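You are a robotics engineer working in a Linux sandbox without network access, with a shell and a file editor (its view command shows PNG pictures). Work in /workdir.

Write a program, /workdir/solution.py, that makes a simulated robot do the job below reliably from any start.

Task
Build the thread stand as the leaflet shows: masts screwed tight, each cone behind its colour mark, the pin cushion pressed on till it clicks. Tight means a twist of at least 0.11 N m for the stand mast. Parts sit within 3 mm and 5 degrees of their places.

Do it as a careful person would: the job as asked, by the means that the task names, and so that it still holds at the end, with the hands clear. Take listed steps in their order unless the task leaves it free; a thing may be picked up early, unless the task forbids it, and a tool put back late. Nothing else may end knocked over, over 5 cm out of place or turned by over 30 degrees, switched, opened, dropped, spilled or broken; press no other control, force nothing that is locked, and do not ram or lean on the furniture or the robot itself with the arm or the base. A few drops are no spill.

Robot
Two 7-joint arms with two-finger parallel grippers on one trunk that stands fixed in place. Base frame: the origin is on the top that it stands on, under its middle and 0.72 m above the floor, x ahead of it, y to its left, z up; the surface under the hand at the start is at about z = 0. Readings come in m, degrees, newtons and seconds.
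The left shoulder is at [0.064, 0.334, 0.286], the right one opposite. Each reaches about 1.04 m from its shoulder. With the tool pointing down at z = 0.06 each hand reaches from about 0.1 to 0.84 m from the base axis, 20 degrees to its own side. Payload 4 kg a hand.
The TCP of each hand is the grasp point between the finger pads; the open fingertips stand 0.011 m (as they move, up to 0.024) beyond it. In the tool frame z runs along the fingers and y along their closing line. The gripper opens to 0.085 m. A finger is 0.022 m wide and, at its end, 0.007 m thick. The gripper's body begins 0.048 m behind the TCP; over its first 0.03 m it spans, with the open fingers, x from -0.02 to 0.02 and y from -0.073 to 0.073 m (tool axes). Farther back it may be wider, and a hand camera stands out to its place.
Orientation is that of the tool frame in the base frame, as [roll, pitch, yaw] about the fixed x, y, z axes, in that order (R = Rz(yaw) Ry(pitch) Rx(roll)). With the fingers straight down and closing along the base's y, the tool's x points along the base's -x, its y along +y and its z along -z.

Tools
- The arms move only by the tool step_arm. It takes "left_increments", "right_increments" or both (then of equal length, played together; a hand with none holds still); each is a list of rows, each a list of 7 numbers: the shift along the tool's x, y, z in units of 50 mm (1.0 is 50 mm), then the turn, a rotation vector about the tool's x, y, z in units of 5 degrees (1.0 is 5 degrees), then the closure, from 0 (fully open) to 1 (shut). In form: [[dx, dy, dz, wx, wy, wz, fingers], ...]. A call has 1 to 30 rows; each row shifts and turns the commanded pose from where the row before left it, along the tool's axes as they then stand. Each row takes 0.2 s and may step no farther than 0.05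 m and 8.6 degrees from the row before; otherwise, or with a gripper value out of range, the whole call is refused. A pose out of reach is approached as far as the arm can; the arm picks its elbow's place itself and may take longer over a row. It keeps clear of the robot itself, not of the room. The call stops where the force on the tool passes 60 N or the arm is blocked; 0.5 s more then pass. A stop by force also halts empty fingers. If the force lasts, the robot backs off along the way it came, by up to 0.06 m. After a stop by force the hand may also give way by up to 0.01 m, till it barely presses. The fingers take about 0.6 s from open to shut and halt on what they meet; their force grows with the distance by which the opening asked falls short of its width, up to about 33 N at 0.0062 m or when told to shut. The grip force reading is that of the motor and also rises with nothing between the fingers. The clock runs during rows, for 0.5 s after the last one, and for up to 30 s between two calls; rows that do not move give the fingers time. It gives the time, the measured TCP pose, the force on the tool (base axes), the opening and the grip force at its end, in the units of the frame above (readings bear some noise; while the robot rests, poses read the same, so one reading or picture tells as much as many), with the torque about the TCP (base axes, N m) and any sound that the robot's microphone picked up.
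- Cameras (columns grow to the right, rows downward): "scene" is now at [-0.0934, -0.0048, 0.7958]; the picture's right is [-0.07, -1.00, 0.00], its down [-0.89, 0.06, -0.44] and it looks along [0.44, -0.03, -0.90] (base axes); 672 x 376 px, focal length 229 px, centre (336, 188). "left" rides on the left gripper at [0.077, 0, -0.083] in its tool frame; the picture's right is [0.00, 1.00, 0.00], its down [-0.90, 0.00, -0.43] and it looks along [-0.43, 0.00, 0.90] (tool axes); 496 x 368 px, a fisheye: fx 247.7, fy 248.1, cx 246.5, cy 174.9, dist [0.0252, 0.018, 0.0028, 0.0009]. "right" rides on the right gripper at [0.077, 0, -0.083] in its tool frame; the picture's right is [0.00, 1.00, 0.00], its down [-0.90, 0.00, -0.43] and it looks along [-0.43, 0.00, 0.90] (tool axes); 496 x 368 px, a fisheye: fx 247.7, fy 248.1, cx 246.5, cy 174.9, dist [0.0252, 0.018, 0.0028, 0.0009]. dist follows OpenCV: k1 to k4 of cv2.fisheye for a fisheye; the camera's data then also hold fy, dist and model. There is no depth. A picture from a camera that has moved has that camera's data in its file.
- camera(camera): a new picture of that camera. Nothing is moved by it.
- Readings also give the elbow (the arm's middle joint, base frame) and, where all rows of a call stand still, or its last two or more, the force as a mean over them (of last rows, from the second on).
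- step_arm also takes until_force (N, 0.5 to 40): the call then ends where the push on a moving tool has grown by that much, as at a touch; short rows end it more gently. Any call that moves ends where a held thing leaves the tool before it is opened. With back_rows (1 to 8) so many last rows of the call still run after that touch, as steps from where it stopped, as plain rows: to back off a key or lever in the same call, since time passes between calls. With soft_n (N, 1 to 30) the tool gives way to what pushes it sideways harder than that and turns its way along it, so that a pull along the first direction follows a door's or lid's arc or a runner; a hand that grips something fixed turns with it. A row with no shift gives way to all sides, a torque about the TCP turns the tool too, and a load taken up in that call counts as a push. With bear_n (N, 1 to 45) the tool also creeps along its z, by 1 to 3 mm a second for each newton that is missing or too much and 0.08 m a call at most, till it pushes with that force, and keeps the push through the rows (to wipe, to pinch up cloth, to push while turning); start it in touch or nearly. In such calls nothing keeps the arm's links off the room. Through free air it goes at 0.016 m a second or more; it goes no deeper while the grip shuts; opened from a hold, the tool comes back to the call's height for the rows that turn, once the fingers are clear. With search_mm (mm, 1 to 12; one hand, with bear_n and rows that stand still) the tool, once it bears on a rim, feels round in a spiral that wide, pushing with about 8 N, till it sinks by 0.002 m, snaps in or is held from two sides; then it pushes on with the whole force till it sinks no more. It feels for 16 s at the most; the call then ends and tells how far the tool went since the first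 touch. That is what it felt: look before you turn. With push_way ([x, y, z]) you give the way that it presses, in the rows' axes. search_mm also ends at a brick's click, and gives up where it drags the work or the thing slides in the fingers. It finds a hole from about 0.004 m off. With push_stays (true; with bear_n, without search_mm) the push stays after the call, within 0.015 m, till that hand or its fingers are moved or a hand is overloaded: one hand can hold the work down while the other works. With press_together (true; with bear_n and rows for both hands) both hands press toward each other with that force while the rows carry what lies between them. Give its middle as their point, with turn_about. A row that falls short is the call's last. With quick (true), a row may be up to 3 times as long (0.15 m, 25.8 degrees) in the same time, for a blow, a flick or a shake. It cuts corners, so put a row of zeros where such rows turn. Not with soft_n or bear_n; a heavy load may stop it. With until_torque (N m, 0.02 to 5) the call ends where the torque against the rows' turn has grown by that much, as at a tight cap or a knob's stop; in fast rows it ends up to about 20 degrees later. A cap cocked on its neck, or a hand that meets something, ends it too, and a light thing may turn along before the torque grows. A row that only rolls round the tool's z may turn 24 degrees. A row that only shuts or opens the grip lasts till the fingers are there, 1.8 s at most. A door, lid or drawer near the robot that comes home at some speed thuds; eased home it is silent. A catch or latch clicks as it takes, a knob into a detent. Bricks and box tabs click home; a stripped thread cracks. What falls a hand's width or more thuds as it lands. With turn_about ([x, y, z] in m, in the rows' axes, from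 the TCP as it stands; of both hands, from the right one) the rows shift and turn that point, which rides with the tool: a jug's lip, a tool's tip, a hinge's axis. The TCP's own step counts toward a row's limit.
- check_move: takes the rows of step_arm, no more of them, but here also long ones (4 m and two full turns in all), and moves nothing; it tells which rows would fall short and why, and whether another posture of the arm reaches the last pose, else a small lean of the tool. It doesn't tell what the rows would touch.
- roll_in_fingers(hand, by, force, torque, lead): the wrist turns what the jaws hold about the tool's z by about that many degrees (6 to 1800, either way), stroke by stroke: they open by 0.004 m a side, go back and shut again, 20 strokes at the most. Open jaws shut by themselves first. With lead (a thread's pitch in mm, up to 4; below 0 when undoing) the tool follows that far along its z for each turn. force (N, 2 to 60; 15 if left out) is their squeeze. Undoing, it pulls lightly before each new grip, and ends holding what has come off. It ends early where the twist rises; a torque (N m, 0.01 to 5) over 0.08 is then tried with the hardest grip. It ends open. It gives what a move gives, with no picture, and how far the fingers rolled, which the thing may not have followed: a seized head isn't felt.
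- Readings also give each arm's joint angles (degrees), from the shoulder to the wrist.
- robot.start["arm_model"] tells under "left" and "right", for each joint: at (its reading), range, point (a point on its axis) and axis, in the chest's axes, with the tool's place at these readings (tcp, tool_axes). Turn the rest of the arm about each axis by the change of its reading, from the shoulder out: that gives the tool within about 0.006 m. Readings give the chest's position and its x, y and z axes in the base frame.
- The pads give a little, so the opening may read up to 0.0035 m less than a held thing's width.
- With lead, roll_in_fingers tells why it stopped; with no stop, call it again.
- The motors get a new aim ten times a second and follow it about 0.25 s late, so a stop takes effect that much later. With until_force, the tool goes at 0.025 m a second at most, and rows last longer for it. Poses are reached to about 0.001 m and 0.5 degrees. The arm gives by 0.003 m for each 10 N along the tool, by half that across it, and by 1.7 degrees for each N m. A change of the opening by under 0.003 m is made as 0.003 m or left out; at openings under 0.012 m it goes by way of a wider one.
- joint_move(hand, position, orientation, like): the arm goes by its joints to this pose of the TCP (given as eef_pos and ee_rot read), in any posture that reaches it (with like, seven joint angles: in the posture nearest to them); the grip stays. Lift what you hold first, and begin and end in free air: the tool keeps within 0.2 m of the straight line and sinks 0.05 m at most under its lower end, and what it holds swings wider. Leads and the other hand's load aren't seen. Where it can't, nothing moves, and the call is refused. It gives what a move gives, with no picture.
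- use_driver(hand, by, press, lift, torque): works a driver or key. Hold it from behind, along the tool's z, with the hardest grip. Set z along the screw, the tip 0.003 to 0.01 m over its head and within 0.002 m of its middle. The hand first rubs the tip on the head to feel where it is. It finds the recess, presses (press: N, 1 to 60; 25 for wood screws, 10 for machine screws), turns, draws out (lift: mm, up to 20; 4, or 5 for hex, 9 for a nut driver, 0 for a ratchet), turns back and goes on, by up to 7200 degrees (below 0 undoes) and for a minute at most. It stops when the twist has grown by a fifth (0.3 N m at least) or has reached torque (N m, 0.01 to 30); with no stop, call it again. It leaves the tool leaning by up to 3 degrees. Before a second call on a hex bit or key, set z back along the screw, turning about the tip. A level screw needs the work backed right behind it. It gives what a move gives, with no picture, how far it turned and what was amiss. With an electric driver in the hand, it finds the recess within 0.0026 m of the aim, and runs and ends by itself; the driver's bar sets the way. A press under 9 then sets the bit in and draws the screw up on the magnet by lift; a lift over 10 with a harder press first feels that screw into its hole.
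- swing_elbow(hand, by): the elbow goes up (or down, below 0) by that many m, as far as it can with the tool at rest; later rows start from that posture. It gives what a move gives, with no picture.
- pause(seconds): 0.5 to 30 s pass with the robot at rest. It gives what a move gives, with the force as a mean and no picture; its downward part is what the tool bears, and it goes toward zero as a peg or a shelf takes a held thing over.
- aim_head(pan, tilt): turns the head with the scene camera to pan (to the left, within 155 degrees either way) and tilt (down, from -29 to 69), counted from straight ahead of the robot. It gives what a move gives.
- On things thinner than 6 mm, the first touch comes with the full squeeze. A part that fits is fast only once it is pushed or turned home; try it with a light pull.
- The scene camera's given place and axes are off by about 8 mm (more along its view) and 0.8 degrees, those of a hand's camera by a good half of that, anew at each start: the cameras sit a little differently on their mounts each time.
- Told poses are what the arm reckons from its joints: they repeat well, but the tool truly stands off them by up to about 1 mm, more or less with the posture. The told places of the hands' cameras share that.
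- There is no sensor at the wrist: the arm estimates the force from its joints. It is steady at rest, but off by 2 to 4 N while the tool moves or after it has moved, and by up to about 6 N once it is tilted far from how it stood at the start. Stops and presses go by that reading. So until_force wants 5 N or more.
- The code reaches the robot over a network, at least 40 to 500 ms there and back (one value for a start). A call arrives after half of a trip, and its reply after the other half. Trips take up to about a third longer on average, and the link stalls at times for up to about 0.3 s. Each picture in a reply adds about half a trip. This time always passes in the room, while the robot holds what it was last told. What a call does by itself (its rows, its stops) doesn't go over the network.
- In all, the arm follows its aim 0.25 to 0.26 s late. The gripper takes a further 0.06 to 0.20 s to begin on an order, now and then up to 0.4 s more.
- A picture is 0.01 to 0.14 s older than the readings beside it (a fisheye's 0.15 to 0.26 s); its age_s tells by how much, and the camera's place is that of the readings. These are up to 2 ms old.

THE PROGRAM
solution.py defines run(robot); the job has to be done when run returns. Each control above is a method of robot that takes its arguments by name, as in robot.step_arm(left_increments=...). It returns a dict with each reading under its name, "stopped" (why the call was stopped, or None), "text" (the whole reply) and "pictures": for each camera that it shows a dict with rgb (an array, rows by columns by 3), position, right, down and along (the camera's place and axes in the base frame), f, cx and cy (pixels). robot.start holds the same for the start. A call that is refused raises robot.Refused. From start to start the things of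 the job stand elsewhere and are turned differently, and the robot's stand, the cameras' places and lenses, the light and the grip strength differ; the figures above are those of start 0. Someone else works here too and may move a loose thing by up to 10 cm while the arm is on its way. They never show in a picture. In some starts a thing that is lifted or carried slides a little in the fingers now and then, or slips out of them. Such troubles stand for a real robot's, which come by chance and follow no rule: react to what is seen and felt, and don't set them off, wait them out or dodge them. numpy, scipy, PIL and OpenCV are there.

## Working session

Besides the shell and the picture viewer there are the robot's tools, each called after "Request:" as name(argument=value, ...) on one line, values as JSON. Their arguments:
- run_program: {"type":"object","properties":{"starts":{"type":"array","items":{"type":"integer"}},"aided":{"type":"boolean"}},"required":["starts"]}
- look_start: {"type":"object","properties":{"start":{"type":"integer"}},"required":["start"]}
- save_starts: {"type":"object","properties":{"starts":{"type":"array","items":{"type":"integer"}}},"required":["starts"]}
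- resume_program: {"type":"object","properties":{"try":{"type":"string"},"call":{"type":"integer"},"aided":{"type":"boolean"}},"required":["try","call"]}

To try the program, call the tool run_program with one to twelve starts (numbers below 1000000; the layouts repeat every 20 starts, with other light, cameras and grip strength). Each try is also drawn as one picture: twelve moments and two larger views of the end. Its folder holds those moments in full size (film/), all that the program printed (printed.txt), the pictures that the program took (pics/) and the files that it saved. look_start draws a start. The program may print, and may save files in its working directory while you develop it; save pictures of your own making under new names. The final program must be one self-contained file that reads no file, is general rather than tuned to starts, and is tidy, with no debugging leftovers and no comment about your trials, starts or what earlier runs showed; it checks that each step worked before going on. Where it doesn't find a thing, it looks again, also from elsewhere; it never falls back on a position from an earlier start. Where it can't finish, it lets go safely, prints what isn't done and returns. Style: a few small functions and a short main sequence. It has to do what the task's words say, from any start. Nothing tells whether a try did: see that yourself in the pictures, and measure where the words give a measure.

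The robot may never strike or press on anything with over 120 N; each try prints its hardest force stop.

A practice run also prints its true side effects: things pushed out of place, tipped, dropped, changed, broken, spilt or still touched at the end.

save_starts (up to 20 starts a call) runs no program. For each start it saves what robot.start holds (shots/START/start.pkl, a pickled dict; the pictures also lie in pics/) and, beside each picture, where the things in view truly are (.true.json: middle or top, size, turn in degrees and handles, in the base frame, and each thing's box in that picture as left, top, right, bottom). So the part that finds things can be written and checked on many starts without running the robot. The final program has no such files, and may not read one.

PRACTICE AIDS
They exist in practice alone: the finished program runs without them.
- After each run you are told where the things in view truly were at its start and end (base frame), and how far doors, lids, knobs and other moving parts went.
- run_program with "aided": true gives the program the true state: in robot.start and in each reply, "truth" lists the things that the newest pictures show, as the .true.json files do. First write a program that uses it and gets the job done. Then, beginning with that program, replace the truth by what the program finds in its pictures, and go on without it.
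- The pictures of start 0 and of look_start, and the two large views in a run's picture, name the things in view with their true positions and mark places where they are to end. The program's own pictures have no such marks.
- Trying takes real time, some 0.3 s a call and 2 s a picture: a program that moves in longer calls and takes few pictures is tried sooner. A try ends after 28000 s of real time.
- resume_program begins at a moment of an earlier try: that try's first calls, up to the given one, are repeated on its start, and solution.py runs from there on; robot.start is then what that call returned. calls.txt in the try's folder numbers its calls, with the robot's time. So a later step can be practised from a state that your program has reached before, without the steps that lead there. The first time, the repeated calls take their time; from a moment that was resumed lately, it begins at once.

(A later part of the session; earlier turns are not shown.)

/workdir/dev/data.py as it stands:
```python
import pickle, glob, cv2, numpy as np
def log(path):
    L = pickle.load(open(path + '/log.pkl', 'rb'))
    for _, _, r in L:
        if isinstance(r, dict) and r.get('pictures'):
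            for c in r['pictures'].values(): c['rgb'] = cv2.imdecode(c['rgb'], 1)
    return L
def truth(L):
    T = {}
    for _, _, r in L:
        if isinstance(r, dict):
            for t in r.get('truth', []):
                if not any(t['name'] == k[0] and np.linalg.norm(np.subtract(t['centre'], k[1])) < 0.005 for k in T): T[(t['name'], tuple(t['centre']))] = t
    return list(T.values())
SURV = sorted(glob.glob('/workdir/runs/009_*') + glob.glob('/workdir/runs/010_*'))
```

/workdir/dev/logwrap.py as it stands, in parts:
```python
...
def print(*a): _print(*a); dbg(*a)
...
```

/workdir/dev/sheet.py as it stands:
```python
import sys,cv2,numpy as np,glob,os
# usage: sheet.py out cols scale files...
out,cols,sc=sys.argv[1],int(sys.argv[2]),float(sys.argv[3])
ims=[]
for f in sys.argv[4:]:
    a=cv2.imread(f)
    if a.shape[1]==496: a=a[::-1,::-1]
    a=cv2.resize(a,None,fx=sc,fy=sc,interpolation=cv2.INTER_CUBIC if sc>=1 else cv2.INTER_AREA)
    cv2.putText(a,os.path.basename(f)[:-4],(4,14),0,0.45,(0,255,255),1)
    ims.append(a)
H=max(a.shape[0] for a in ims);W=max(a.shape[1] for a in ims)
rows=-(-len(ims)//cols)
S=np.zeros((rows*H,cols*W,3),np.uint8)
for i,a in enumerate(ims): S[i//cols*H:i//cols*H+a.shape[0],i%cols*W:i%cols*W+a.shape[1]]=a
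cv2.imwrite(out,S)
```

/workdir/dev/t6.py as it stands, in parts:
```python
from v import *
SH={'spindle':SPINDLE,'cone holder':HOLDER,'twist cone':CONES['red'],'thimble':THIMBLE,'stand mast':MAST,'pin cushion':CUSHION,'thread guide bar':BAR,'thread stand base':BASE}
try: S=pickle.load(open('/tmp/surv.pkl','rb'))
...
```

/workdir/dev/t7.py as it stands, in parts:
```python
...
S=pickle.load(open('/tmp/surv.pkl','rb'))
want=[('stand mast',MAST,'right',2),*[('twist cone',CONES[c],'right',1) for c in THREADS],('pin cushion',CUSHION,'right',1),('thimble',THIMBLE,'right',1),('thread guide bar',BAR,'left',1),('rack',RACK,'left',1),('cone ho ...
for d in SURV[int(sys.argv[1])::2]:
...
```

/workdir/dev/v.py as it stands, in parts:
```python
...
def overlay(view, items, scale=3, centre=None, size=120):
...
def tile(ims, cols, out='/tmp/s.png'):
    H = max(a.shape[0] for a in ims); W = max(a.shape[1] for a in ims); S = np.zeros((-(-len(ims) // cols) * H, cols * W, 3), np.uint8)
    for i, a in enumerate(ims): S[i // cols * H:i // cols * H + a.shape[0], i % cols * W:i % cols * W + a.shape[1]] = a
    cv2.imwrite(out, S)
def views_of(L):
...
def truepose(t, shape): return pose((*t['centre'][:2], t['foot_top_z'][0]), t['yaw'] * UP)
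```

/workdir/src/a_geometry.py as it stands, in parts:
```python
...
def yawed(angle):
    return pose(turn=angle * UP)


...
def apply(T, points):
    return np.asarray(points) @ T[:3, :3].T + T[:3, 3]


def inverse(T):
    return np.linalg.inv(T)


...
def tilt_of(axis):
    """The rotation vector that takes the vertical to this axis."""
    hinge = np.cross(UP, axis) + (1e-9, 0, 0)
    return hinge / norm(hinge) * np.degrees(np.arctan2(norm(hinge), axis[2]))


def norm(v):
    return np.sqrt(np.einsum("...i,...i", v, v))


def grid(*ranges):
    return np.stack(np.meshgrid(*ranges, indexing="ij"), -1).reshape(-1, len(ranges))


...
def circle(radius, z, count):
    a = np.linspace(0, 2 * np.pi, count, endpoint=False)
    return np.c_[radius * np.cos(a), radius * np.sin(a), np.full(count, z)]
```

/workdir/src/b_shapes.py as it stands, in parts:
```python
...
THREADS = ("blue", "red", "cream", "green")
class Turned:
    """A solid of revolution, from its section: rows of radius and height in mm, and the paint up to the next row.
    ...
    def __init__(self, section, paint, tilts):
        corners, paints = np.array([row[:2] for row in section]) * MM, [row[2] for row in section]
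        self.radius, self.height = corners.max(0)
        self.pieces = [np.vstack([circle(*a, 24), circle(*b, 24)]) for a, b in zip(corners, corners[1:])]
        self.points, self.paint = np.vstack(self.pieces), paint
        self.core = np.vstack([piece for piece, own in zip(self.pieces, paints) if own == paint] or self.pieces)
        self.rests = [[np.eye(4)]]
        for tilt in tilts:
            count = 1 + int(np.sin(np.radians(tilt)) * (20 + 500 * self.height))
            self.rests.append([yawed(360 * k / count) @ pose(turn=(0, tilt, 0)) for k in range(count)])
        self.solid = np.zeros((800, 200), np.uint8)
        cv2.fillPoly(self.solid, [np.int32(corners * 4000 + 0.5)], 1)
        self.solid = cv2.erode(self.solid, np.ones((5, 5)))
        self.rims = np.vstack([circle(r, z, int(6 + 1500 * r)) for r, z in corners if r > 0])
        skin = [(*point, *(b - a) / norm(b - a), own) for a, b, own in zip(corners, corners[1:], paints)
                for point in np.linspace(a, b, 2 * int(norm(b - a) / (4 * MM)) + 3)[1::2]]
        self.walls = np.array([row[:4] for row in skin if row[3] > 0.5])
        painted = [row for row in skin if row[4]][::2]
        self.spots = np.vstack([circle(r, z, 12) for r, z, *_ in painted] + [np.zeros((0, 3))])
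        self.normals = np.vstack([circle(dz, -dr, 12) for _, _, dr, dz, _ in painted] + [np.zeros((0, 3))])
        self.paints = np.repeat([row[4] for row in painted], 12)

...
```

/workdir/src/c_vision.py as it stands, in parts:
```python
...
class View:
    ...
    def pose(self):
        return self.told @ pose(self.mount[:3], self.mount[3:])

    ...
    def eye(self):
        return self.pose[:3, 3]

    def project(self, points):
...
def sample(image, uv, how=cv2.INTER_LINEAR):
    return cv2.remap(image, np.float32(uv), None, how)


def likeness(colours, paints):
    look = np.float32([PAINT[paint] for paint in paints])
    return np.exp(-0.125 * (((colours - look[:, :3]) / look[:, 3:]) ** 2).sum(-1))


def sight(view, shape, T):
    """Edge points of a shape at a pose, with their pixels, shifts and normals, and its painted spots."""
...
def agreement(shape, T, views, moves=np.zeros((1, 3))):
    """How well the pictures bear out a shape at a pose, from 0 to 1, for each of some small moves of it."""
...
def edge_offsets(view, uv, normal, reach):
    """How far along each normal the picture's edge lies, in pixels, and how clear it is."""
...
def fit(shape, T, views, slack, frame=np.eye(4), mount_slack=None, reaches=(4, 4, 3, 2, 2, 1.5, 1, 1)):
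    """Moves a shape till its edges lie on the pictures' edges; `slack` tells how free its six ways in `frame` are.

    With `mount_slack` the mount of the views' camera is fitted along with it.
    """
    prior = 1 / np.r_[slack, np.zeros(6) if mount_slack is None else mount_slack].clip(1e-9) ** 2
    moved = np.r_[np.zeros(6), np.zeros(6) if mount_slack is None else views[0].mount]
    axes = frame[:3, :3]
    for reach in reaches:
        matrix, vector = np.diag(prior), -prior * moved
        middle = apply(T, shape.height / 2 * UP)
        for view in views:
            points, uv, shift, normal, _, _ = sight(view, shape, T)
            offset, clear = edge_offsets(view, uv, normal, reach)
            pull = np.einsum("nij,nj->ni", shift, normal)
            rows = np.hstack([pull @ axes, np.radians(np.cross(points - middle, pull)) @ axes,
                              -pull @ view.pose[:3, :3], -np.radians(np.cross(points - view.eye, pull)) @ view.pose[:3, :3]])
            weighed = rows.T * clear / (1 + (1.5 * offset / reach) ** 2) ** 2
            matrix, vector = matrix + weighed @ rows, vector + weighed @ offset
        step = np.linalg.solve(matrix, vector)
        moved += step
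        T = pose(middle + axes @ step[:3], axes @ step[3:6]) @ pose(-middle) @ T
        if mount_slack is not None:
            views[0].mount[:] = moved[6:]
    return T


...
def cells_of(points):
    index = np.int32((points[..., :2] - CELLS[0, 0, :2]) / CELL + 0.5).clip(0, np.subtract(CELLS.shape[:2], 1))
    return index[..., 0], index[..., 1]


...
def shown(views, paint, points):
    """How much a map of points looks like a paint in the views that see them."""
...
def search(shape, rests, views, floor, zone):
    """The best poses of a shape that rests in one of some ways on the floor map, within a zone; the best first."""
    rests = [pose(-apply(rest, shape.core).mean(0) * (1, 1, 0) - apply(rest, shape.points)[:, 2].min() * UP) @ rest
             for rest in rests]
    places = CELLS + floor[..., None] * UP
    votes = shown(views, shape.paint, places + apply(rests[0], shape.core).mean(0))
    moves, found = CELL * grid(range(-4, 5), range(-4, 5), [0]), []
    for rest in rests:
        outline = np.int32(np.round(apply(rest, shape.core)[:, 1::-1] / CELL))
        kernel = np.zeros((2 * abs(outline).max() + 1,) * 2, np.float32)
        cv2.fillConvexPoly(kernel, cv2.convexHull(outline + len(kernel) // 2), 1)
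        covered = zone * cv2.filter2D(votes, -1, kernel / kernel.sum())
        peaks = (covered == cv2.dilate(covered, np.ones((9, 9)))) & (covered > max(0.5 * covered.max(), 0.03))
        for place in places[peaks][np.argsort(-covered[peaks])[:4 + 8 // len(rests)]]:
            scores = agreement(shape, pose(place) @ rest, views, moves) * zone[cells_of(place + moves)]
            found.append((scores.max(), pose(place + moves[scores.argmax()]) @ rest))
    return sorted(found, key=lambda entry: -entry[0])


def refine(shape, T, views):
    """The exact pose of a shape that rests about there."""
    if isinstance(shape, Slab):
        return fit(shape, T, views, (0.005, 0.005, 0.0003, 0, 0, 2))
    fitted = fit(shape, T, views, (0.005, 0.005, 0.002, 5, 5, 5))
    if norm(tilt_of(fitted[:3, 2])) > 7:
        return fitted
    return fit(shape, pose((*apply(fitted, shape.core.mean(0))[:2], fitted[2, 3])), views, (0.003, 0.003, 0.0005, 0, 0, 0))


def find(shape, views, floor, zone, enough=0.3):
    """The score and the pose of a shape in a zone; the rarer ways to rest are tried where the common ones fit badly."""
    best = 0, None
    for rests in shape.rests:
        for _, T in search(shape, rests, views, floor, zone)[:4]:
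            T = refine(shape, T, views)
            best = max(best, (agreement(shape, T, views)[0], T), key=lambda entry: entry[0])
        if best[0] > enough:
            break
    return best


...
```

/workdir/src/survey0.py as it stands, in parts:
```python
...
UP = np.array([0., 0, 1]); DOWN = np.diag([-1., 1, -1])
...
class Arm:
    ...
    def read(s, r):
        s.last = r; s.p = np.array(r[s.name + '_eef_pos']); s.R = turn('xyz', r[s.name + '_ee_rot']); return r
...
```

```bash
cd /workdir/dev; export OMP_NUM_THREADS=1 OPENBLAS_NUM_THREADS=1; cat > t9.py <<'E'
from v import *
S=pickle.load(open('/tmp/surv.pkl','rb')); ims=[]
def load(k,h):
    d=[x for x in SURV if x.endswith(k)][0]; s=S[d]; L=log(d); V=views_of(L)
    for v in V:
        if v.name!='scene': v.mount[:]=s['mounts'][v.name]
    return s,truth(L),[v for v in V if v.name==h][:6]
for k,name,shape,h,sel in [('23','pin cushion',CUSHION,'right',None),('21','thimble',THIMBLE,'right',None),('23','cone holder',HOLDER,'left',1),('21','twist cone',CONES['green'],'right',2),('29','twist cone',CONES['blue'],'right',2)]:
    s,T,vs=load(k,h); m=[x for x in T if x['name']==name]
    x=max(m,key=lambda x:x['tilt']) if sel!=2 else max(m,key=lambda x:agreement(shape,refine(shape,truepose(x,shape),vs),vs)[0])
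    P=refine(shape,truepose(x,shape),vs); print(x,P[:3,3]*1e3,tilt_of(P[:3,2]),agreement(shape,P,vs), s['clutter'][cells_of(P[:3,3])])
    ims+=[overlay(v,[(shape,P)],5,apply(P,shape.height/2*UP),64) for v in vs]
tile(ims,6)
E
python3 t9.py
```

```text
{'name': 'pin cushion', 'centre': [0.275, -0.319, 0.023], 'size': [0.038, 0.038, 0.029], 'yaw': 117.0, 'tilt': 0, 'foot_top_z': [0.008, 0.037]} [ 278.56 -317.67    6.28] [  4.45 -10.58   0.  ] [0.55] 0.0
{'name': 'thimble', 'centre': [0.174, -0.417, 0.02], 'size': [0.018, 0.018, 0.023], 'yaw': -20.0, 'tilt': 0, 'foot_top_z': [0.008, 0.031]} [ 174.88 -416.79    8.9 ] [ 0. -0.  0.] [0.4] 0.0
{'name': 'cone holder', 'centre': [0.485, 0.331, 0.021], 'size': [0.046, 0.046, 0.032], 'yaw': -26.0, 'tilt': 14, 'foot_top_z': [-0.002, 0.043]} [482.97 327.82   4.76] [-6.25  8.1   0.  ] [0.5] 0.0
{'name': 'twist cone', 'centre': [0.352, -0.362, 0.041], 'size': [0.044, 0.044, 0.066], 'yaw': -165.0, 'tilt': 0, 'foot_top_z': [0.008, 0.074]} [ 354.06 -362.77    6.89] [ 0. -0.  0.] [0.5] 0.0
{'name': 'twist cone', 'centre': [0.405, -0.39, 0.041], 'size': [0.044, 0.044, 0.066], 'yaw': 90.0, 'tilt': 0, 'foot_top_z': [0.008, 0.074]} [ 405.04 -389.77    9.28] [ 0. -0.  0.] [0.54] 0.0
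```

View /tmp/s.png

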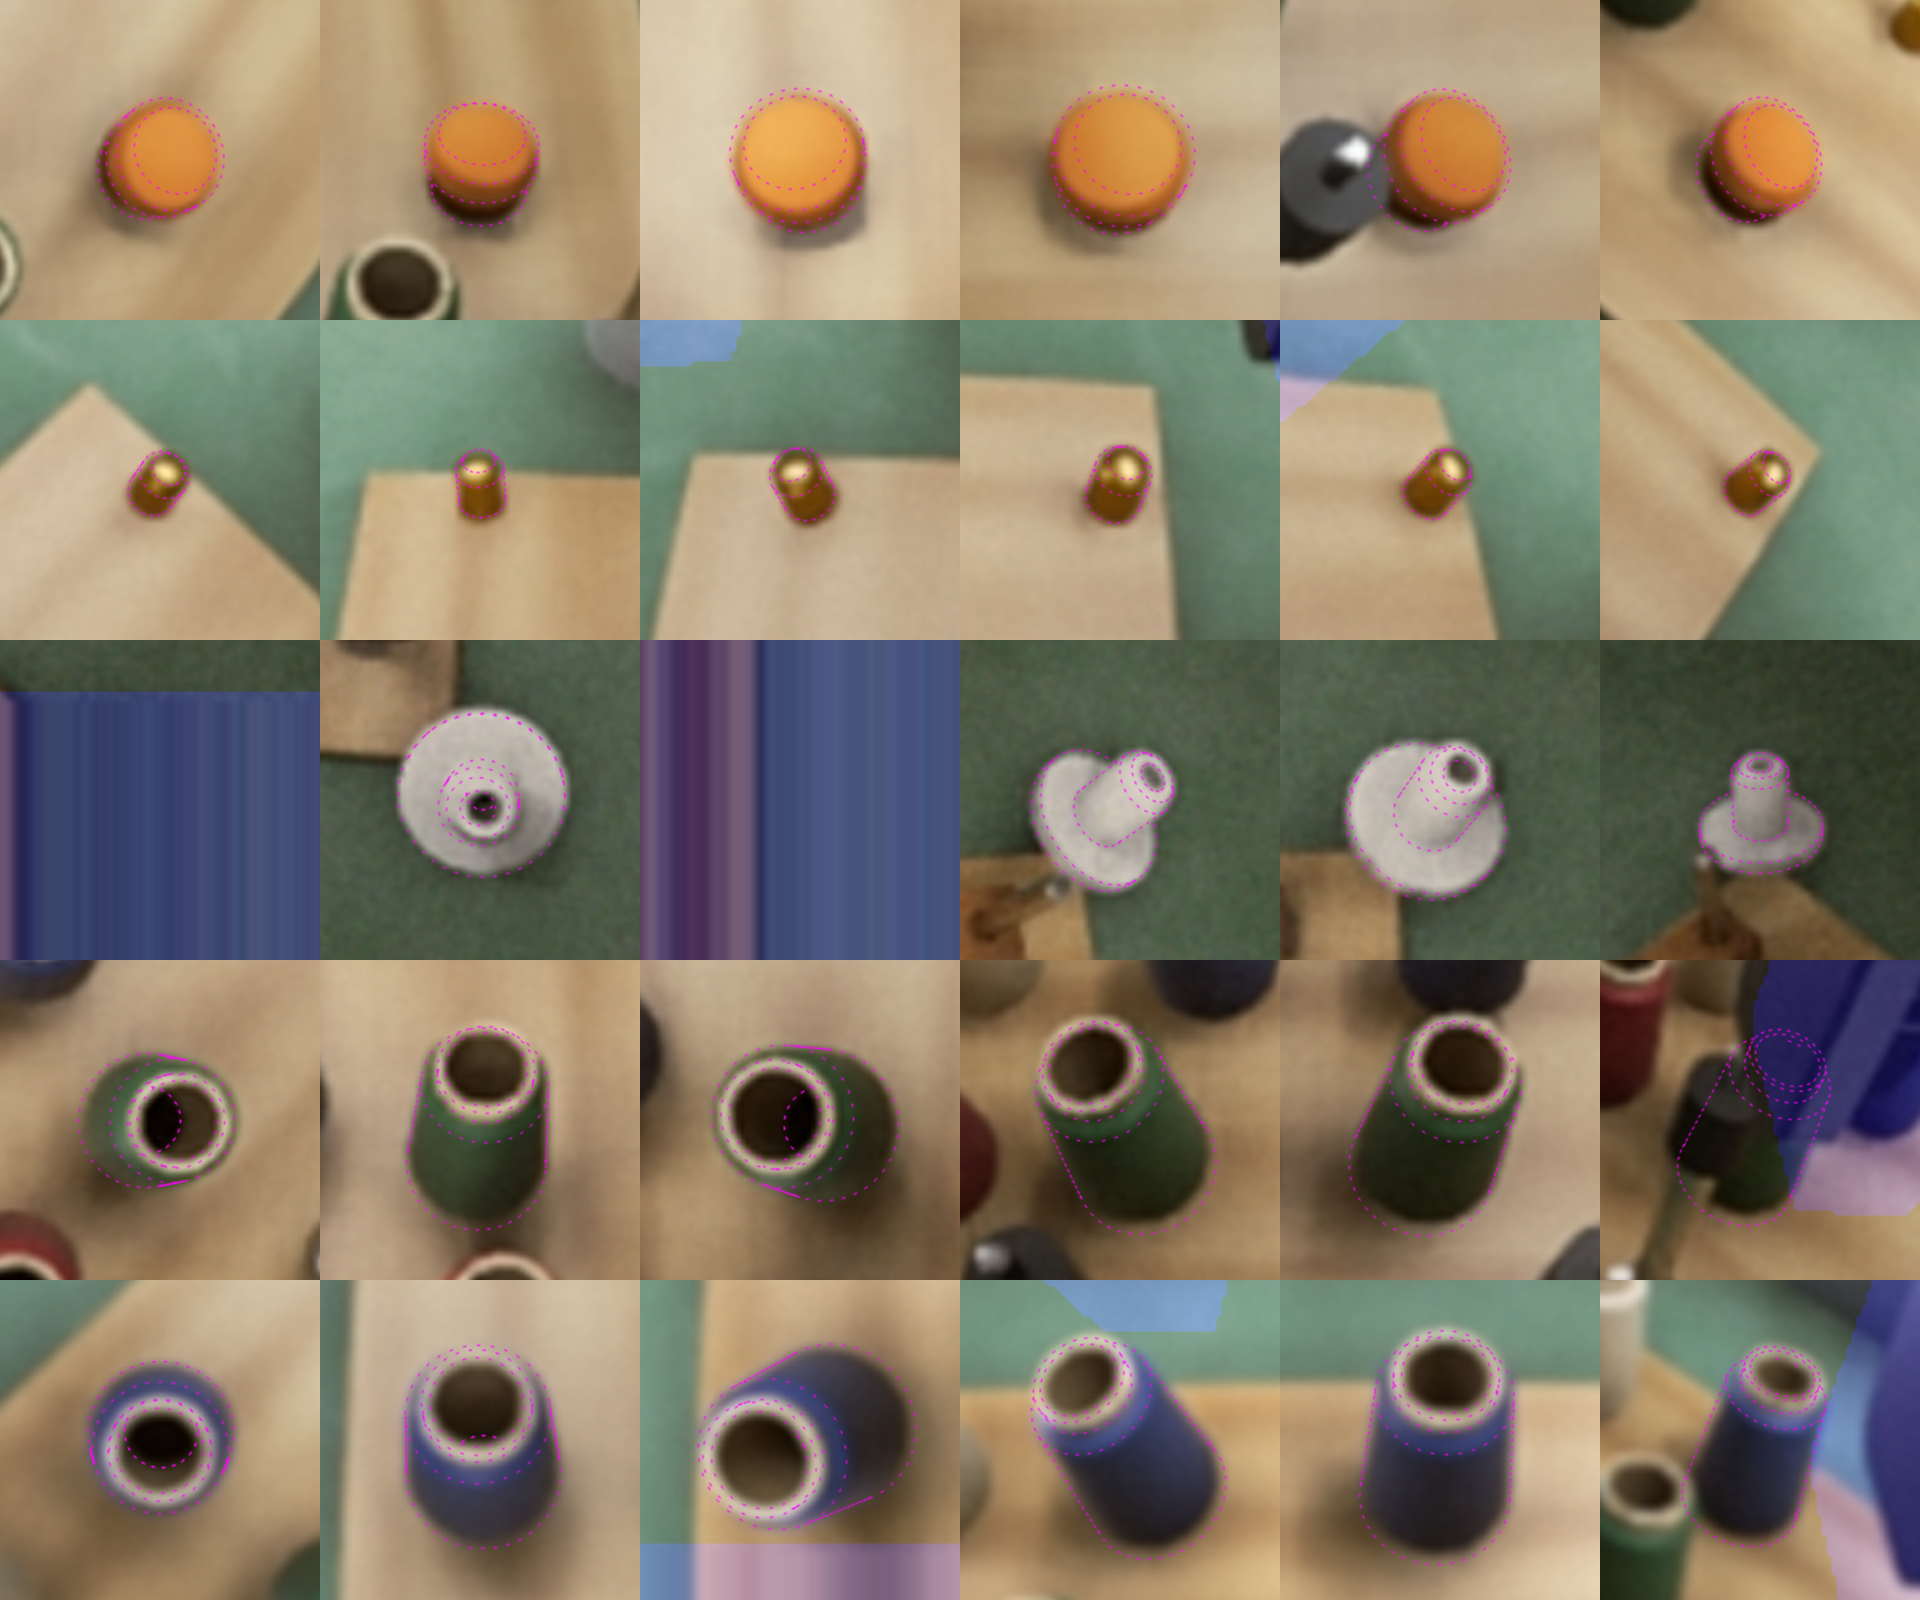

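```bash
cd /workdir; ls runs/005_start11 runs/007_start11 runs/008_start11; for r in 005 007 008; do ls runs/${r}_start11/pics/*.png | grep -v scene | wc -l; done; python3 dev/sheet.py /tmp/s.png 8 0.5 $(ls runs/007_start11/pics/*right.png runs/008_start11/pics/*right.png | head -48)
```

```text
runs/005_start11:
calls.txt
film
film.png
pics
printed.txt
solution.py

runs/007_start11:
calls.txt
film
film.png
pics
printed.txt
solution.py

runs/008_start11:
calls.txt
film
film.png
pics
printed.txt
solution.py
13
39
38
```

View /tmp/s.png

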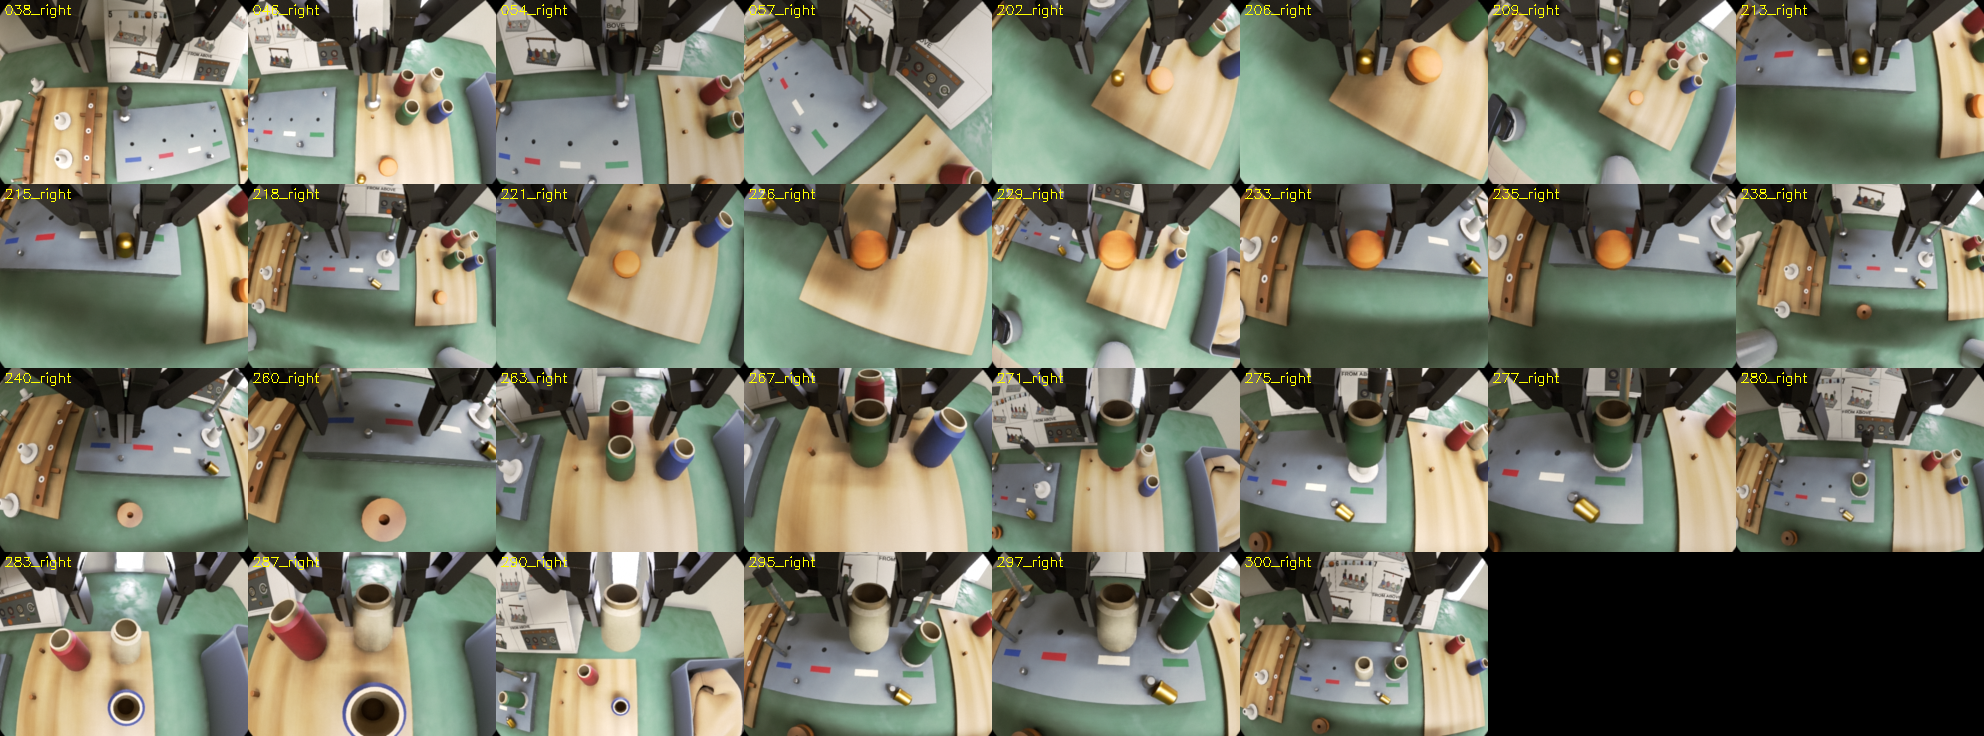

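```bash
cd /workdir; cat > /tmp/crop.py <<'E'
import cv2,glob,numpy as np
ims=[]
for n,cx,cy,s in [(206,352,130,110),(229,250,130,110),(260,272,305,110),(280,52,338,50),(300,175,348,50),(287,95,120,160),(297,395,125,160),(277,192,284,80),(213,250,122,80),(267,380,130,160)]:
    f=glob.glob('runs/00[78]_start11/pics/%03d_right.png'%n)[0]; im=cv2.imread(f)
    ims.append(cv2.resize(cv2.getRectSubPix(im,(s,s),(cx,cy)),(380,380),interpolation=cv2.INTER_CUBIC))
cv2.imwrite('/tmp/s.png',np.vstack([np.hstack(ims[:5]),np.hstack(ims[5:])]))
E
python3 /tmp/crop.py
```

```text
(no output)
```

View /tmp/s.png

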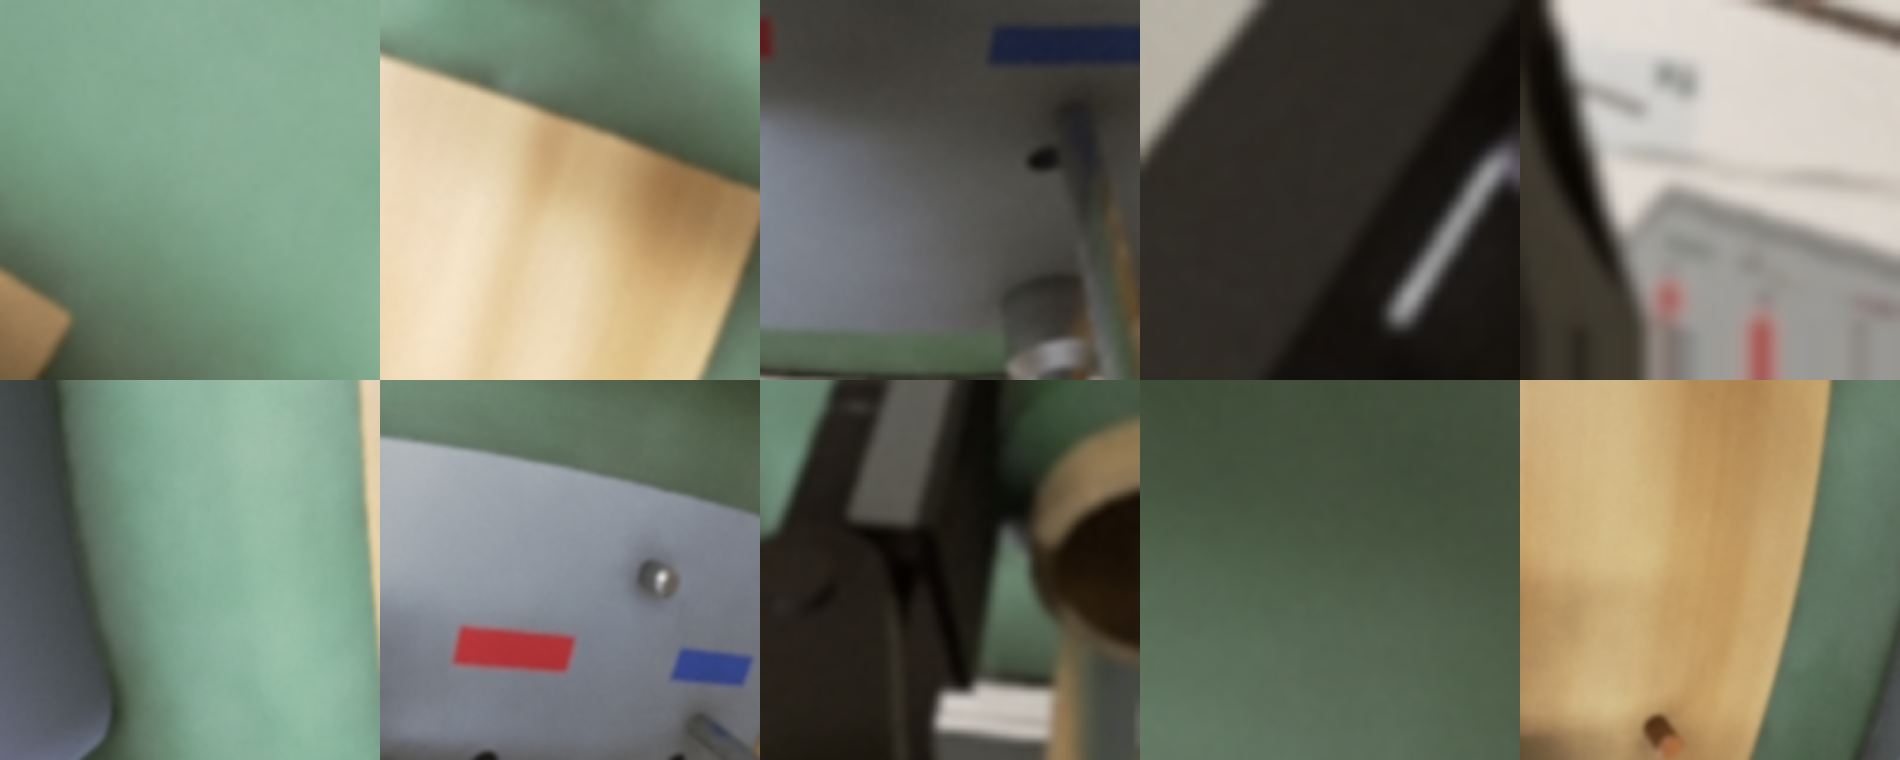

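```bash
cd /workdir; sed -i 's/im=cv2.imread(f)/im=cv2.imread(f)[::-1,::-1].copy()/' /tmp/crop.py; python3 /tmp/crop.py
```

```text
(no output)
```

View /tmp/s.png

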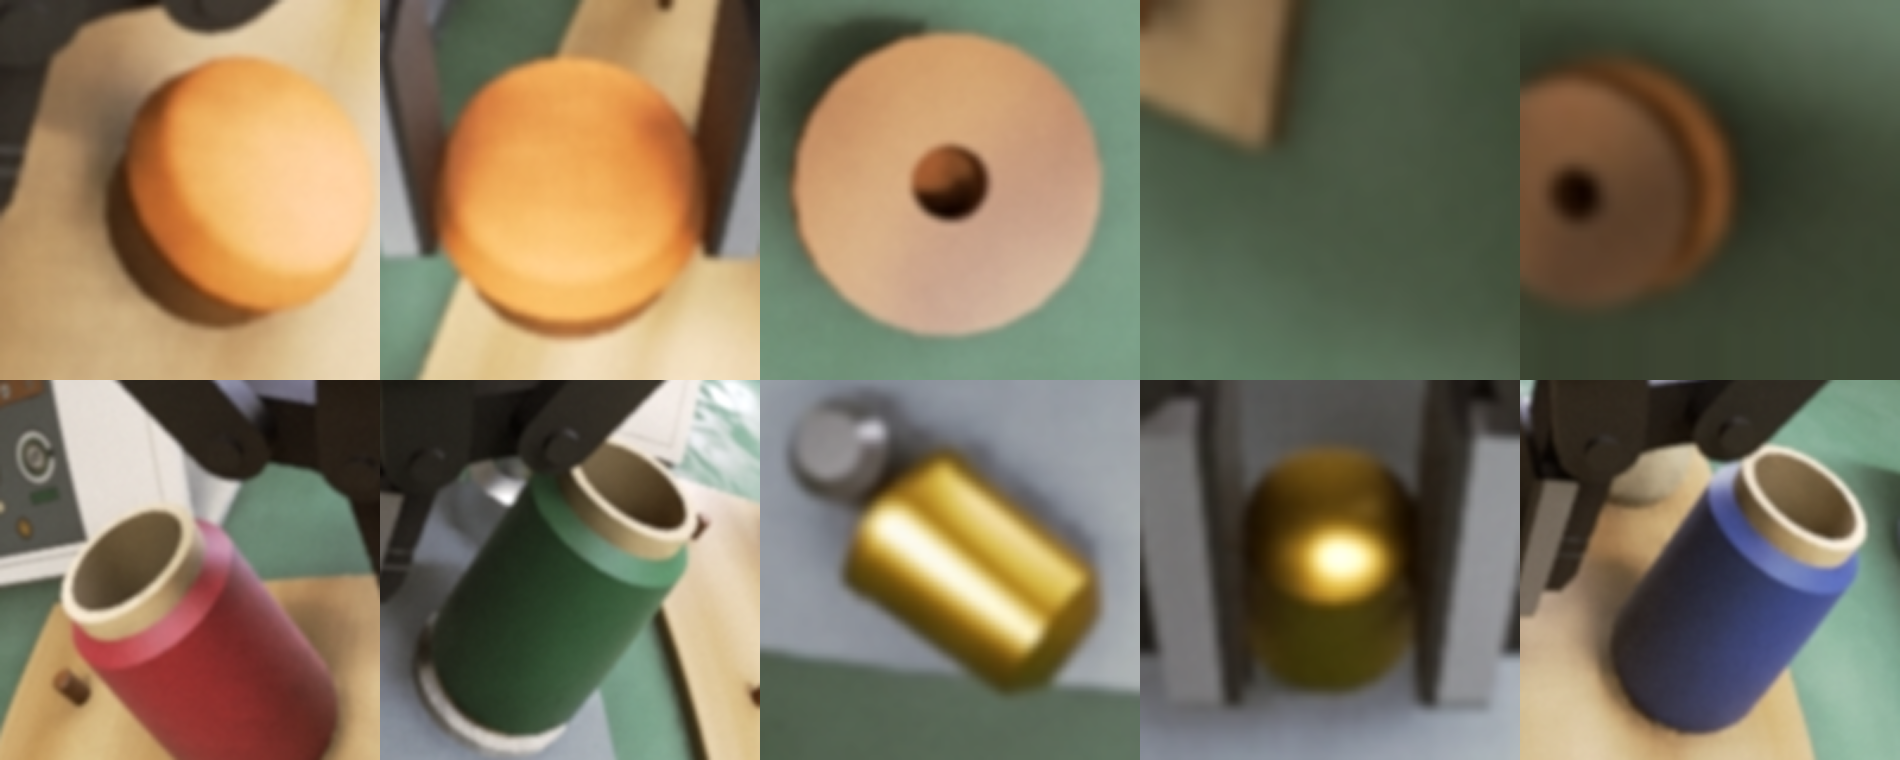

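```bash
cd /workdir/dev; export OMP_NUM_THREADS=1 OPENBLAS_NUM_THREADS=1; cat > prof2.py <<'E'
from v import *
S=pickle.load(open('/tmp/surv.pkl','rb'))
MOD={'twist cone':('right',lambda p:[(11,0,None),(13,0,None),(p[0],p[1],None),(p[2],p[3],None),(p[4],p[5],None),(p[4],66,None),(p[6],66,None),(11,0,None)],[22,3,17.5,56,13,60,11]),
'pin cushion':('right',lambda p:[(4,0,None),(p[0],0,None),(p[0],p[1],None),(p[2],p[1],None),(p[2],p[3],None),(p[4],p[5],None),(0,29,None)],[17,14,18.5,20,15,27]),
'thimble':('right',lambda p:[(6,0,None),(p[0],0,None),(p[1],p[2],None),(0,23,None),(0,20,None),(6,0,None)],[9,9,20]),
'cone holder':('left',lambda p:[(4.5,0,None),(p[0],0,None),(p[0],p[1],None),(p[2],p[1],None),(p[2],p[3],None),(p[4],p[6],None),(p[5],p[6],None),(4.5,0,None)],[23,5,10.3,29,8,4.5,32]),
'stand mast':('right',lambda p:[(0,0,None),(p[0],0,None),(p[0],p[1],None),(p[2],p[3],None),(p[2],p[4],None),(p[5],p[4],None),(p[5],p[6],None),(3,p[6],None),(3,138,None),(0,138,None)],[12.5,17,6,22,100,11,126])}
for name in sys.argv[1:]:
    h,sec,p=MOD[name]; p=np.array(p,float); inst=[]
    for d in SURV:
        L=log(d); V=[v for v in views_of(L) if v.name==h][:6]
        for v in V: v.mount[:]=S[d]['mounts'][h]
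        for x in [x for x in truth(L) if x['name']==name and x['tilt']<2][:2]: inst.append([truepose(x,None),V])
    mk=lambda p:Turned(sec(p),'white',())
    for it in range(5):
        s=mk(p); A=np.eye(len(p))*3; b=np.zeros(len(p))
        for e in inst: e[0]=fit(s,e[0],e[1],(0.003,0.003,0,0,0,0),reaches=(3,2,1,1))
        # sensitivity of each edge point: move it as the nearest point of the section moves
        C=np.array([r[:2] for r in sec(p)],float); dC=[np.array([r[:2] for r in sec(p+np.eye(len(p))[k])],float)-C for k in range(len(p))]
        for T,V in inst:
            for v in V:
                pts,uv,shift,n,_,_=sight(v,s,T); off,clear=edge_offsets(v,uv,n,1); q=apply(inverse(T),pts)*1e3; rz=np.c_[norm(q[:,:2]),q[:,2]]
                a,bb=C[:-1],C[1:]; t=(((rz[:,None]-a)*(bb-a)).sum(-1)/((bb-a)**2).sum(-1)).clip(0,1); k=norm(a+t[...,None]*(bb-a)-rz[:,None]).argmin(1); t=t[np.arange(len(k)),k][:,None]
                pull=np.einsum('nij,nj->ni',shift,n)*1e-3; pr=(pull[:,:2]*q[:,:2]).sum(1)/rz[:,0]
                J=np.column_stack([(lambda m:m[:,0]*pr+m[:,1]*pull[:,2])(D[k]*(1-t)+D[k+1]*t) for D in dC]); w=clear/(1+(1.5*off)**2)**2
                A+=(J.T*w)@J; b+=(J.T*w)@off
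        p=p+1.5*np.linalg.solve(A,b)
        print(name,p,np.mean([agreement(s,T,V)[0] for T,V in inst]).round(3),flush=True)
E
(python3 prof2.py 'twist cone' 'pin cushion' thimble > /tmp/a.txt 2>&1 & python3 prof2.py 'cone holder' 'stand mast' > /tmp/b.txt 2>&1; wait); cat /tmp/a.txt /tmp/b.txt
```

```text
twist cone [22.37  4.24 17.6  56.71 12.89 60.5  11.19] 0.741
twist cone [22.75  4.92 17.73 57.   12.94 60.71 11.33] 0.737
twist cone [23.07  5.49 17.87 57.15 13.04 60.94 11.36] 0.725
twist cone [23.37  6.01 17.97 57.26 13.24 61.2  11.28] 0.709
twist cone [23.76  6.47 18.01 57.4  13.46 61.54 11.18] 0.693
pin cushion [16.76 14.82 18.33 18.93 14.84 25.87] 0.727
pin cushion [16.58 15.45 18.09 18.58 14.69 25.28] 0.732
pin cushion [16.32 15.62 17.75 18.61 14.48 25.11] 0.727
pin cushion [16.01 15.39 17.3  18.99 14.23 25.22] 0.717
pin cushion [15.7  14.93 17.05 19.7  14.04 25.4 ] 0.697
thimble [ 8.84  8.93 19.5 ] 0.694
thimble [ 8.73  8.87 19.37] 0.686
thimble [ 8.65  8.83 19.38] 0.684
thimble [ 8.59  8.8  19.45] 0.68
thimble [ 8.57  8.78 19.52] 0.681
cone holder [22.99  5.41 10.39 29.9   7.93  4.41 31.91] 0.662
cone holder [22.98  5.57 10.46 30.31  7.93  4.33 31.86] 0.668
cone holder [22.97  5.69 10.54 30.53  7.93  4.27 31.83] 0.67
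cone holder [22.96  5.78 10.63 30.62  7.93  4.23 31.83] 0.671
cone holder [22.95  5.85 10.71 30.63  7.93  4.19 31.83] 0.671
stand mast [ 12.46  17.53   5.53  23.16 100.35   9.98 125.43] 0.521
stand mast [ 12.41  17.88   5.62  23.41  98.87  11.09 125.44] 0.533
stand mast [ 12.44  18.05   5.61  23.66 100.08   9.91 125.16] 0.538
stand mast [ 12.41  18.21   5.59  23.82  98.64  11.02 125.29] 0.531
stand mast [ 12.44  18.21   5.63  23.87  99.92   9.92 125.09] 0.541
```

```bash
cd /workdir; python3 - <<'E'
s=open('src/b_shapes.py').read()
a=s.index('MAST =')
s=s[:a]+'''MAST = Turned([(0, 0, None), (12.5, 0, None), (12.5, 18, None), (5.6, 23.5, None), (5.6, 100, None),
               (10.8, 100, "black"), (10.8, 125.5, "black"), (3, 125.5, None), (3, 138, None), (0, 138, None)],
              "black", (90,))
SPINDLE = Turned([(0, 0, None), (4, 0, "steel"), (4, 60, None), (0, 60, None)], "steel", (90,))
HOLDER = Turned([(4.4, 0, "white"), (23, 0, "white"), (23, 5.3, "white"), (10.4, 5.3, "white"), (10.4, 30, "white"),
                 (8, 32, "white"), (4.4, 32, None), (4.4, 0, None)], "white", (17, 115))
THIMBLE = Turned([(6, 0, "gold"), (8.9, 0, "gold"), (8.9, 19.5, "gold"), (0, 23, None), (0, 20, None), (6, 0, None)],
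                 "gold", (90,))
CUSHION = Turned([(4.3, 0, "teak"), (17, 0, None), (17, 15, None), (18.5, 15, "orange"), (18.5, 19, "orange"),
                  (15, 25.7, "orange"), (0, 29, None)], "orange", (17, 90))
CONES = {thread: Turned([(11.2, 0, "card"), (13, 0, None), (22, 4, thread), (17.6, 56.5, thread), (13, 60.4, "card"),
                         (13, 66, "card"), (11.2, 66, None), (11.2, 0, None)], thread, (17, 94))
         for thread in THREADS}
'''
s=s.replace('''        self.rests = [[np.eye(4)]]
        for tilt in tilts:
            count = 1 + int(np.sin(np.radians(tilt)) * (20 + 500 * self.height))
            self.rests.append([yawed(360 * k / count) @ pose(turn=(0, tilt, 0)) for k in range(count)])
''','''        self.rests = [[np.eye(4)]]
        for tilt in tilts:
            count = 1 + int(np.sin(np.radians(tilt)) * (20 + 500 * self.height))
            self.rests += [[]] if tilt > 45 else []
            self.rests[-1] += [yawed(360 * k / count) @ pose(turn=(0, tilt, 0)) for k in range(count)]
''')
open('src/b_shapes.py','w').write(s)
s=open('src/c_vision.py').read()
s=s.replace("grid(range(-4, 5), range(-4, 5), [0])","grid(range(-6, 7), range(-6, 7), [0])")
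a=s.index('def refine('); b=s.index('def find(')
s=s[:a]+'''def refine(shape, T, views):
    """The exact pose of a shape that rests about there."""
    if isinstance(shape, Slab):
        return fit(shape, T, views, (0.005, 0.005, 0.0003, 0, 0, 2))
    if T[2, 2] < 0.999:
        T = fit(shape, T, views, (0.005, 0.005, 0.002, 5, 5, 5))
        if T[2, 2] < 0.99:
            return T
    return fit(shape, pose(T[:3, 3]), views, (0.005, 0.005, 0.0005, 0, 0, 0))


'''+s[b:]
open('src/c_vision.py','w').write(s)
E
cd dev; sed -i "s/,('spindle',SPINDLE,'left',4)//" t7.py;  export OMP_NUM_THREADS=1 OPENBLAS_NUM_THREADS=1; (timeout 500 python3 t7.py 0 > /tmp/a.txt 2>&1 & timeout 500 python3 t7.py 1 > /tmp/b.txt 2>&1; wait); cat /tmp/a.txt /tmp/b.txt | sed 's/twist co //g; s/stand ma/M/; s/pin cush/C/; s/thread g/B/; s/cone hol/H/'
```

```text
t0 M 0.45 0.39 [0.20] | 0.56 [0.11] | 0.49 [0.11] | 0.31(7mm,12/0) [0.13] | 0.19(254mm,94/0) [0.19] | C 0.42 [0.05] | thimble 0.27(289mm,79/0) [0.24] | B 0.59 [0.15] | rack 0.57 [0.25] | H 0.55(3mm,0/0) 0.55 0.54 0.54(4mm,0/0) [0.17] 48
21 M 0.52 0.49 [0.19] | 0.42(5mm,8/0) [0.11] | 0.51 [0.14] | 0.12(175mm,85/0) [0.12] | 0.13(140mm,88/0) [0.10] | C 0.58 [0.07] | thimble 0.43 [0.24] | B 0.61 [0.15] | rack 0.56 [0.24] | H 0.55 0.55 0.51 0.42(1mm,1/14) [0.11] 47
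23 M 0.49 0.48 [0.21] | 0.44(4mm,9/0) [0.11] | 0.53 [0.17] | 0.13(44mm,88/0) [0.12] | 0.17(343mm,109/0) [0.21] | C 0.58 [0.06] | thimble 0.47 [0.29] | B 0.60 [0.16] | rack 0.55 [0.21] | H 0.54 0.53 0.53 0.46(1mm,1/14) [0.11] 51
26 M 0.40 0.32 [0.23] | 0.08(281mm,99/0) [0.08] | 0.49 [0.13] | 0.12(158mm,92/0) [0.13] | 0.17(155mm,94/0) [0.12] | C 0.44 [0.07] | thimble 0.25(211mm,92/0) [0.25] | B 0.49 [0.12] | rack 0.43 [0.19] | H 0.42(4mm,0/15) 0.40(4mm,-0/20) 0.39 0.37 [0.10] 53
29 M 0.46 0.45 [0.19] | 0.11(321mm,93/0) [0.10] | 0.47 [0.12] | 0.15(171mm,93/0) [0.34] | 0.17(144mm,87/0) [0.14] | C 0.60 [0.11] | thimble 0.44 [0.31] | B 0.65 [0.15] | rack 0.55 [0.25] | H 0.61 0.59 0.57 0.42(1mm,-0/22) [0.14] 44
32 M 0.47(79mm,0/0) 0.45 [0.17] | 0.18(268mm,91/0) [0.11] | 0.51 [0.13] | 0.42 [0.10] | 0.19(133mm,81/0) [0.12] | C 0.59 [0.06] | thimble 0.56 [0.26] | B 0.58 [0.13] | rack 0.48 [0.28] | H 0.59(1mm,0/16) 0.55 0.55 0.51 [0.13] 42
35 M 0.47 0.42(80mm,0/0) [0.29] | 0.13(264mm,29/0) [0.12] | 0.56 [0.09] | 0.14(166mm,93/0) [0.10] | 0.13(126mm,96/0) [0.12] | C 0.32 [0.07] | thimble 0.47 [0.26] | B 0.60 [0.17] | rack 0.57 [0.23] | H 0.58 0.54 0.54 0.48(1mm,-0/20) [0.16] 45
t4 M 0.45 0.40 [0.20] | 0.33(9mm,17/0) [0.12] | 0.46 [0.10] | 0.14(227mm,96/0) [0.12] | 0.16(153mm,0/0) [0.13] | C 0.56 [0.11] | thimble 0.56 [0.23] | B 0.63 [0.16] | rack 0.61 [0.23] | H 0.58 0.56 0.55 0.50(0mm,1/14) [0.14] 50
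22 M 0.49 0.46(80mm,0/0) [0.23] | 0.11(325mm,88/0) [0.10] | 0.54 [0.08] | 0.17(282mm,15/0) [0.16] | 0.23(171mm,93/0) [0.20] | C 0.58 [0.07] | thimble 0.28(132mm,89/0) [0.22] | B 0.57 [0.14] | rack 0.52 [0.30] | H 0.55 0.51 0.51 0.47 [0.11] 52
25 M 0.43 0.41 [0.18] | 0.11(143mm,20/0) [0.11] | 0.48 [0.08] | 0.42(5mm,13/0) [0.16] | 0.09(147mm,84/0) [0.12] | C 0.60 [0.08] | thimble 0.41 [0.29] | B 0.54 [0.14] | rack 0.52 [0.29] | H 0.58 0.56(3mm,1/15) 0.57(3mm,0/0) 0.41(2mm,-2/18) [0.15] 50
27 M 0.49 0.44 [0.24] | 0.14(258mm,90/0) [0.11] | 0.53 [0.21] | 0.13(21mm,87/0) [0.12] | 0.17(124mm,87/0) [0.13] | C 0.57 [0.08] | thimble 0.48 [0.27] | B 0.60 [0.16] | rack 0.56 [0.26] | H 0.55(1mm,-1/18) 0.54 0.54 0.50 [0.16] 52
30 M 0.51 0.50 [0.18] | 0.11(286mm,93/0) [0.10] | 0.56 [0.19] | 0.11(161mm,94/0) [0.11] | 0.12(232mm,90/0) [0.14] | C 0.35 [0.04] | thimble 0.23(75mm,-2/90) [0.19] | B 0.55 [0.16] | rack 0.55 [0.28] | H 0.55 0.55 0.54(1mm,-0/14) 0.50 [0.20] 48
33 M 0.45 0.42(80mm,0/0) [0.21] | 0.09(235mm,10/0) [0.09] | 0.58 [0.08] | 0.16(165mm,93/0) [0.08] | 0.16(139mm,87/0) [0.10] | C 0.51 [0.07] | thimble 0.47 [0.21] | B 0.51 [0.12] | rack 0.47 [0.20] | H 0.45 0.45 0.44(2mm,-0/20) 0.37(1mm,-1/16) [0.11] 45
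36 M 0.43 0.42 [0.12] | 0.15(15mm,89/0) [0.09] | 0.54 [0.09] | 0.12(282mm,91/0) [0.11] | 0.12(155mm,0/0) [0.09] | C 0.54(3mm,0/0) [0.14] | thimble 0.52 [0.20] | B 0.59 [0.17] | rack 0.57 [0.26] | H 0.55(3mm,0/0) 0.53 0.53(3mm,0/0) 0.53 [0.12] 44
```

```bash
cd /workdir/dev; export OMP_NUM_THREADS=1 OPENBLAS_NUM_THREADS=1; cat > t10.py <<'E'
from v import *
S=pickle.load(open('/tmp/surv.pkl','rb')); ims=[]
def load(k,h):
    d=[x for x in SURV if x.endswith(k)][0]; s=S[d]; L=log(d); V=views_of(L)
    for v in V:
        if v.name!='scene': v.mount[:]=s['mounts'][v.name]
    return s,truth(L),[v for v in V if v.name==h][:6]
for k in ('26','30'):
    s,T,vs=load(k,'right')
    for mode in (0,1):
      for paint,z in (('blue',.035),('cream',.035),('green',.035),('gold',.012),('black',.113)):
        P=CELLS+(s['floor'][...,None]+z)*UP
        if mode==0: vt=shown(vs,paint,P)
        else:
            a=0;c=0.5
            for v in vs:
                uv=v.project(P); o=sample(v.open,uv); col=sample(v.colour,uv)
                a=a+o*likeness(col,[paint])*(1-np.maximum(likeness(col,['mat']),likeness(col,['wood']))); c=c+o
            vt=cv2.GaussianBlur(a/c,(0,0),2)
        im=cv2.applyColorMap(np.uint8((vt/vt[40:260,90:290].max()).clip(0,1)*255),cv2.COLORMAP_TURBO)
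        for x in T: cv2.circle(im,tuple(int(i) for i in cells_of(np.array(x['centre']))[::-1]),1,(255,255,255),-1)
        ims.append(cv2.resize(im[40:260,90:290][::-1,::-1],None,fx=1.5,fy=1.5))
tile(ims,5)
E
python3 t10.py
```

```text
(no output)
```

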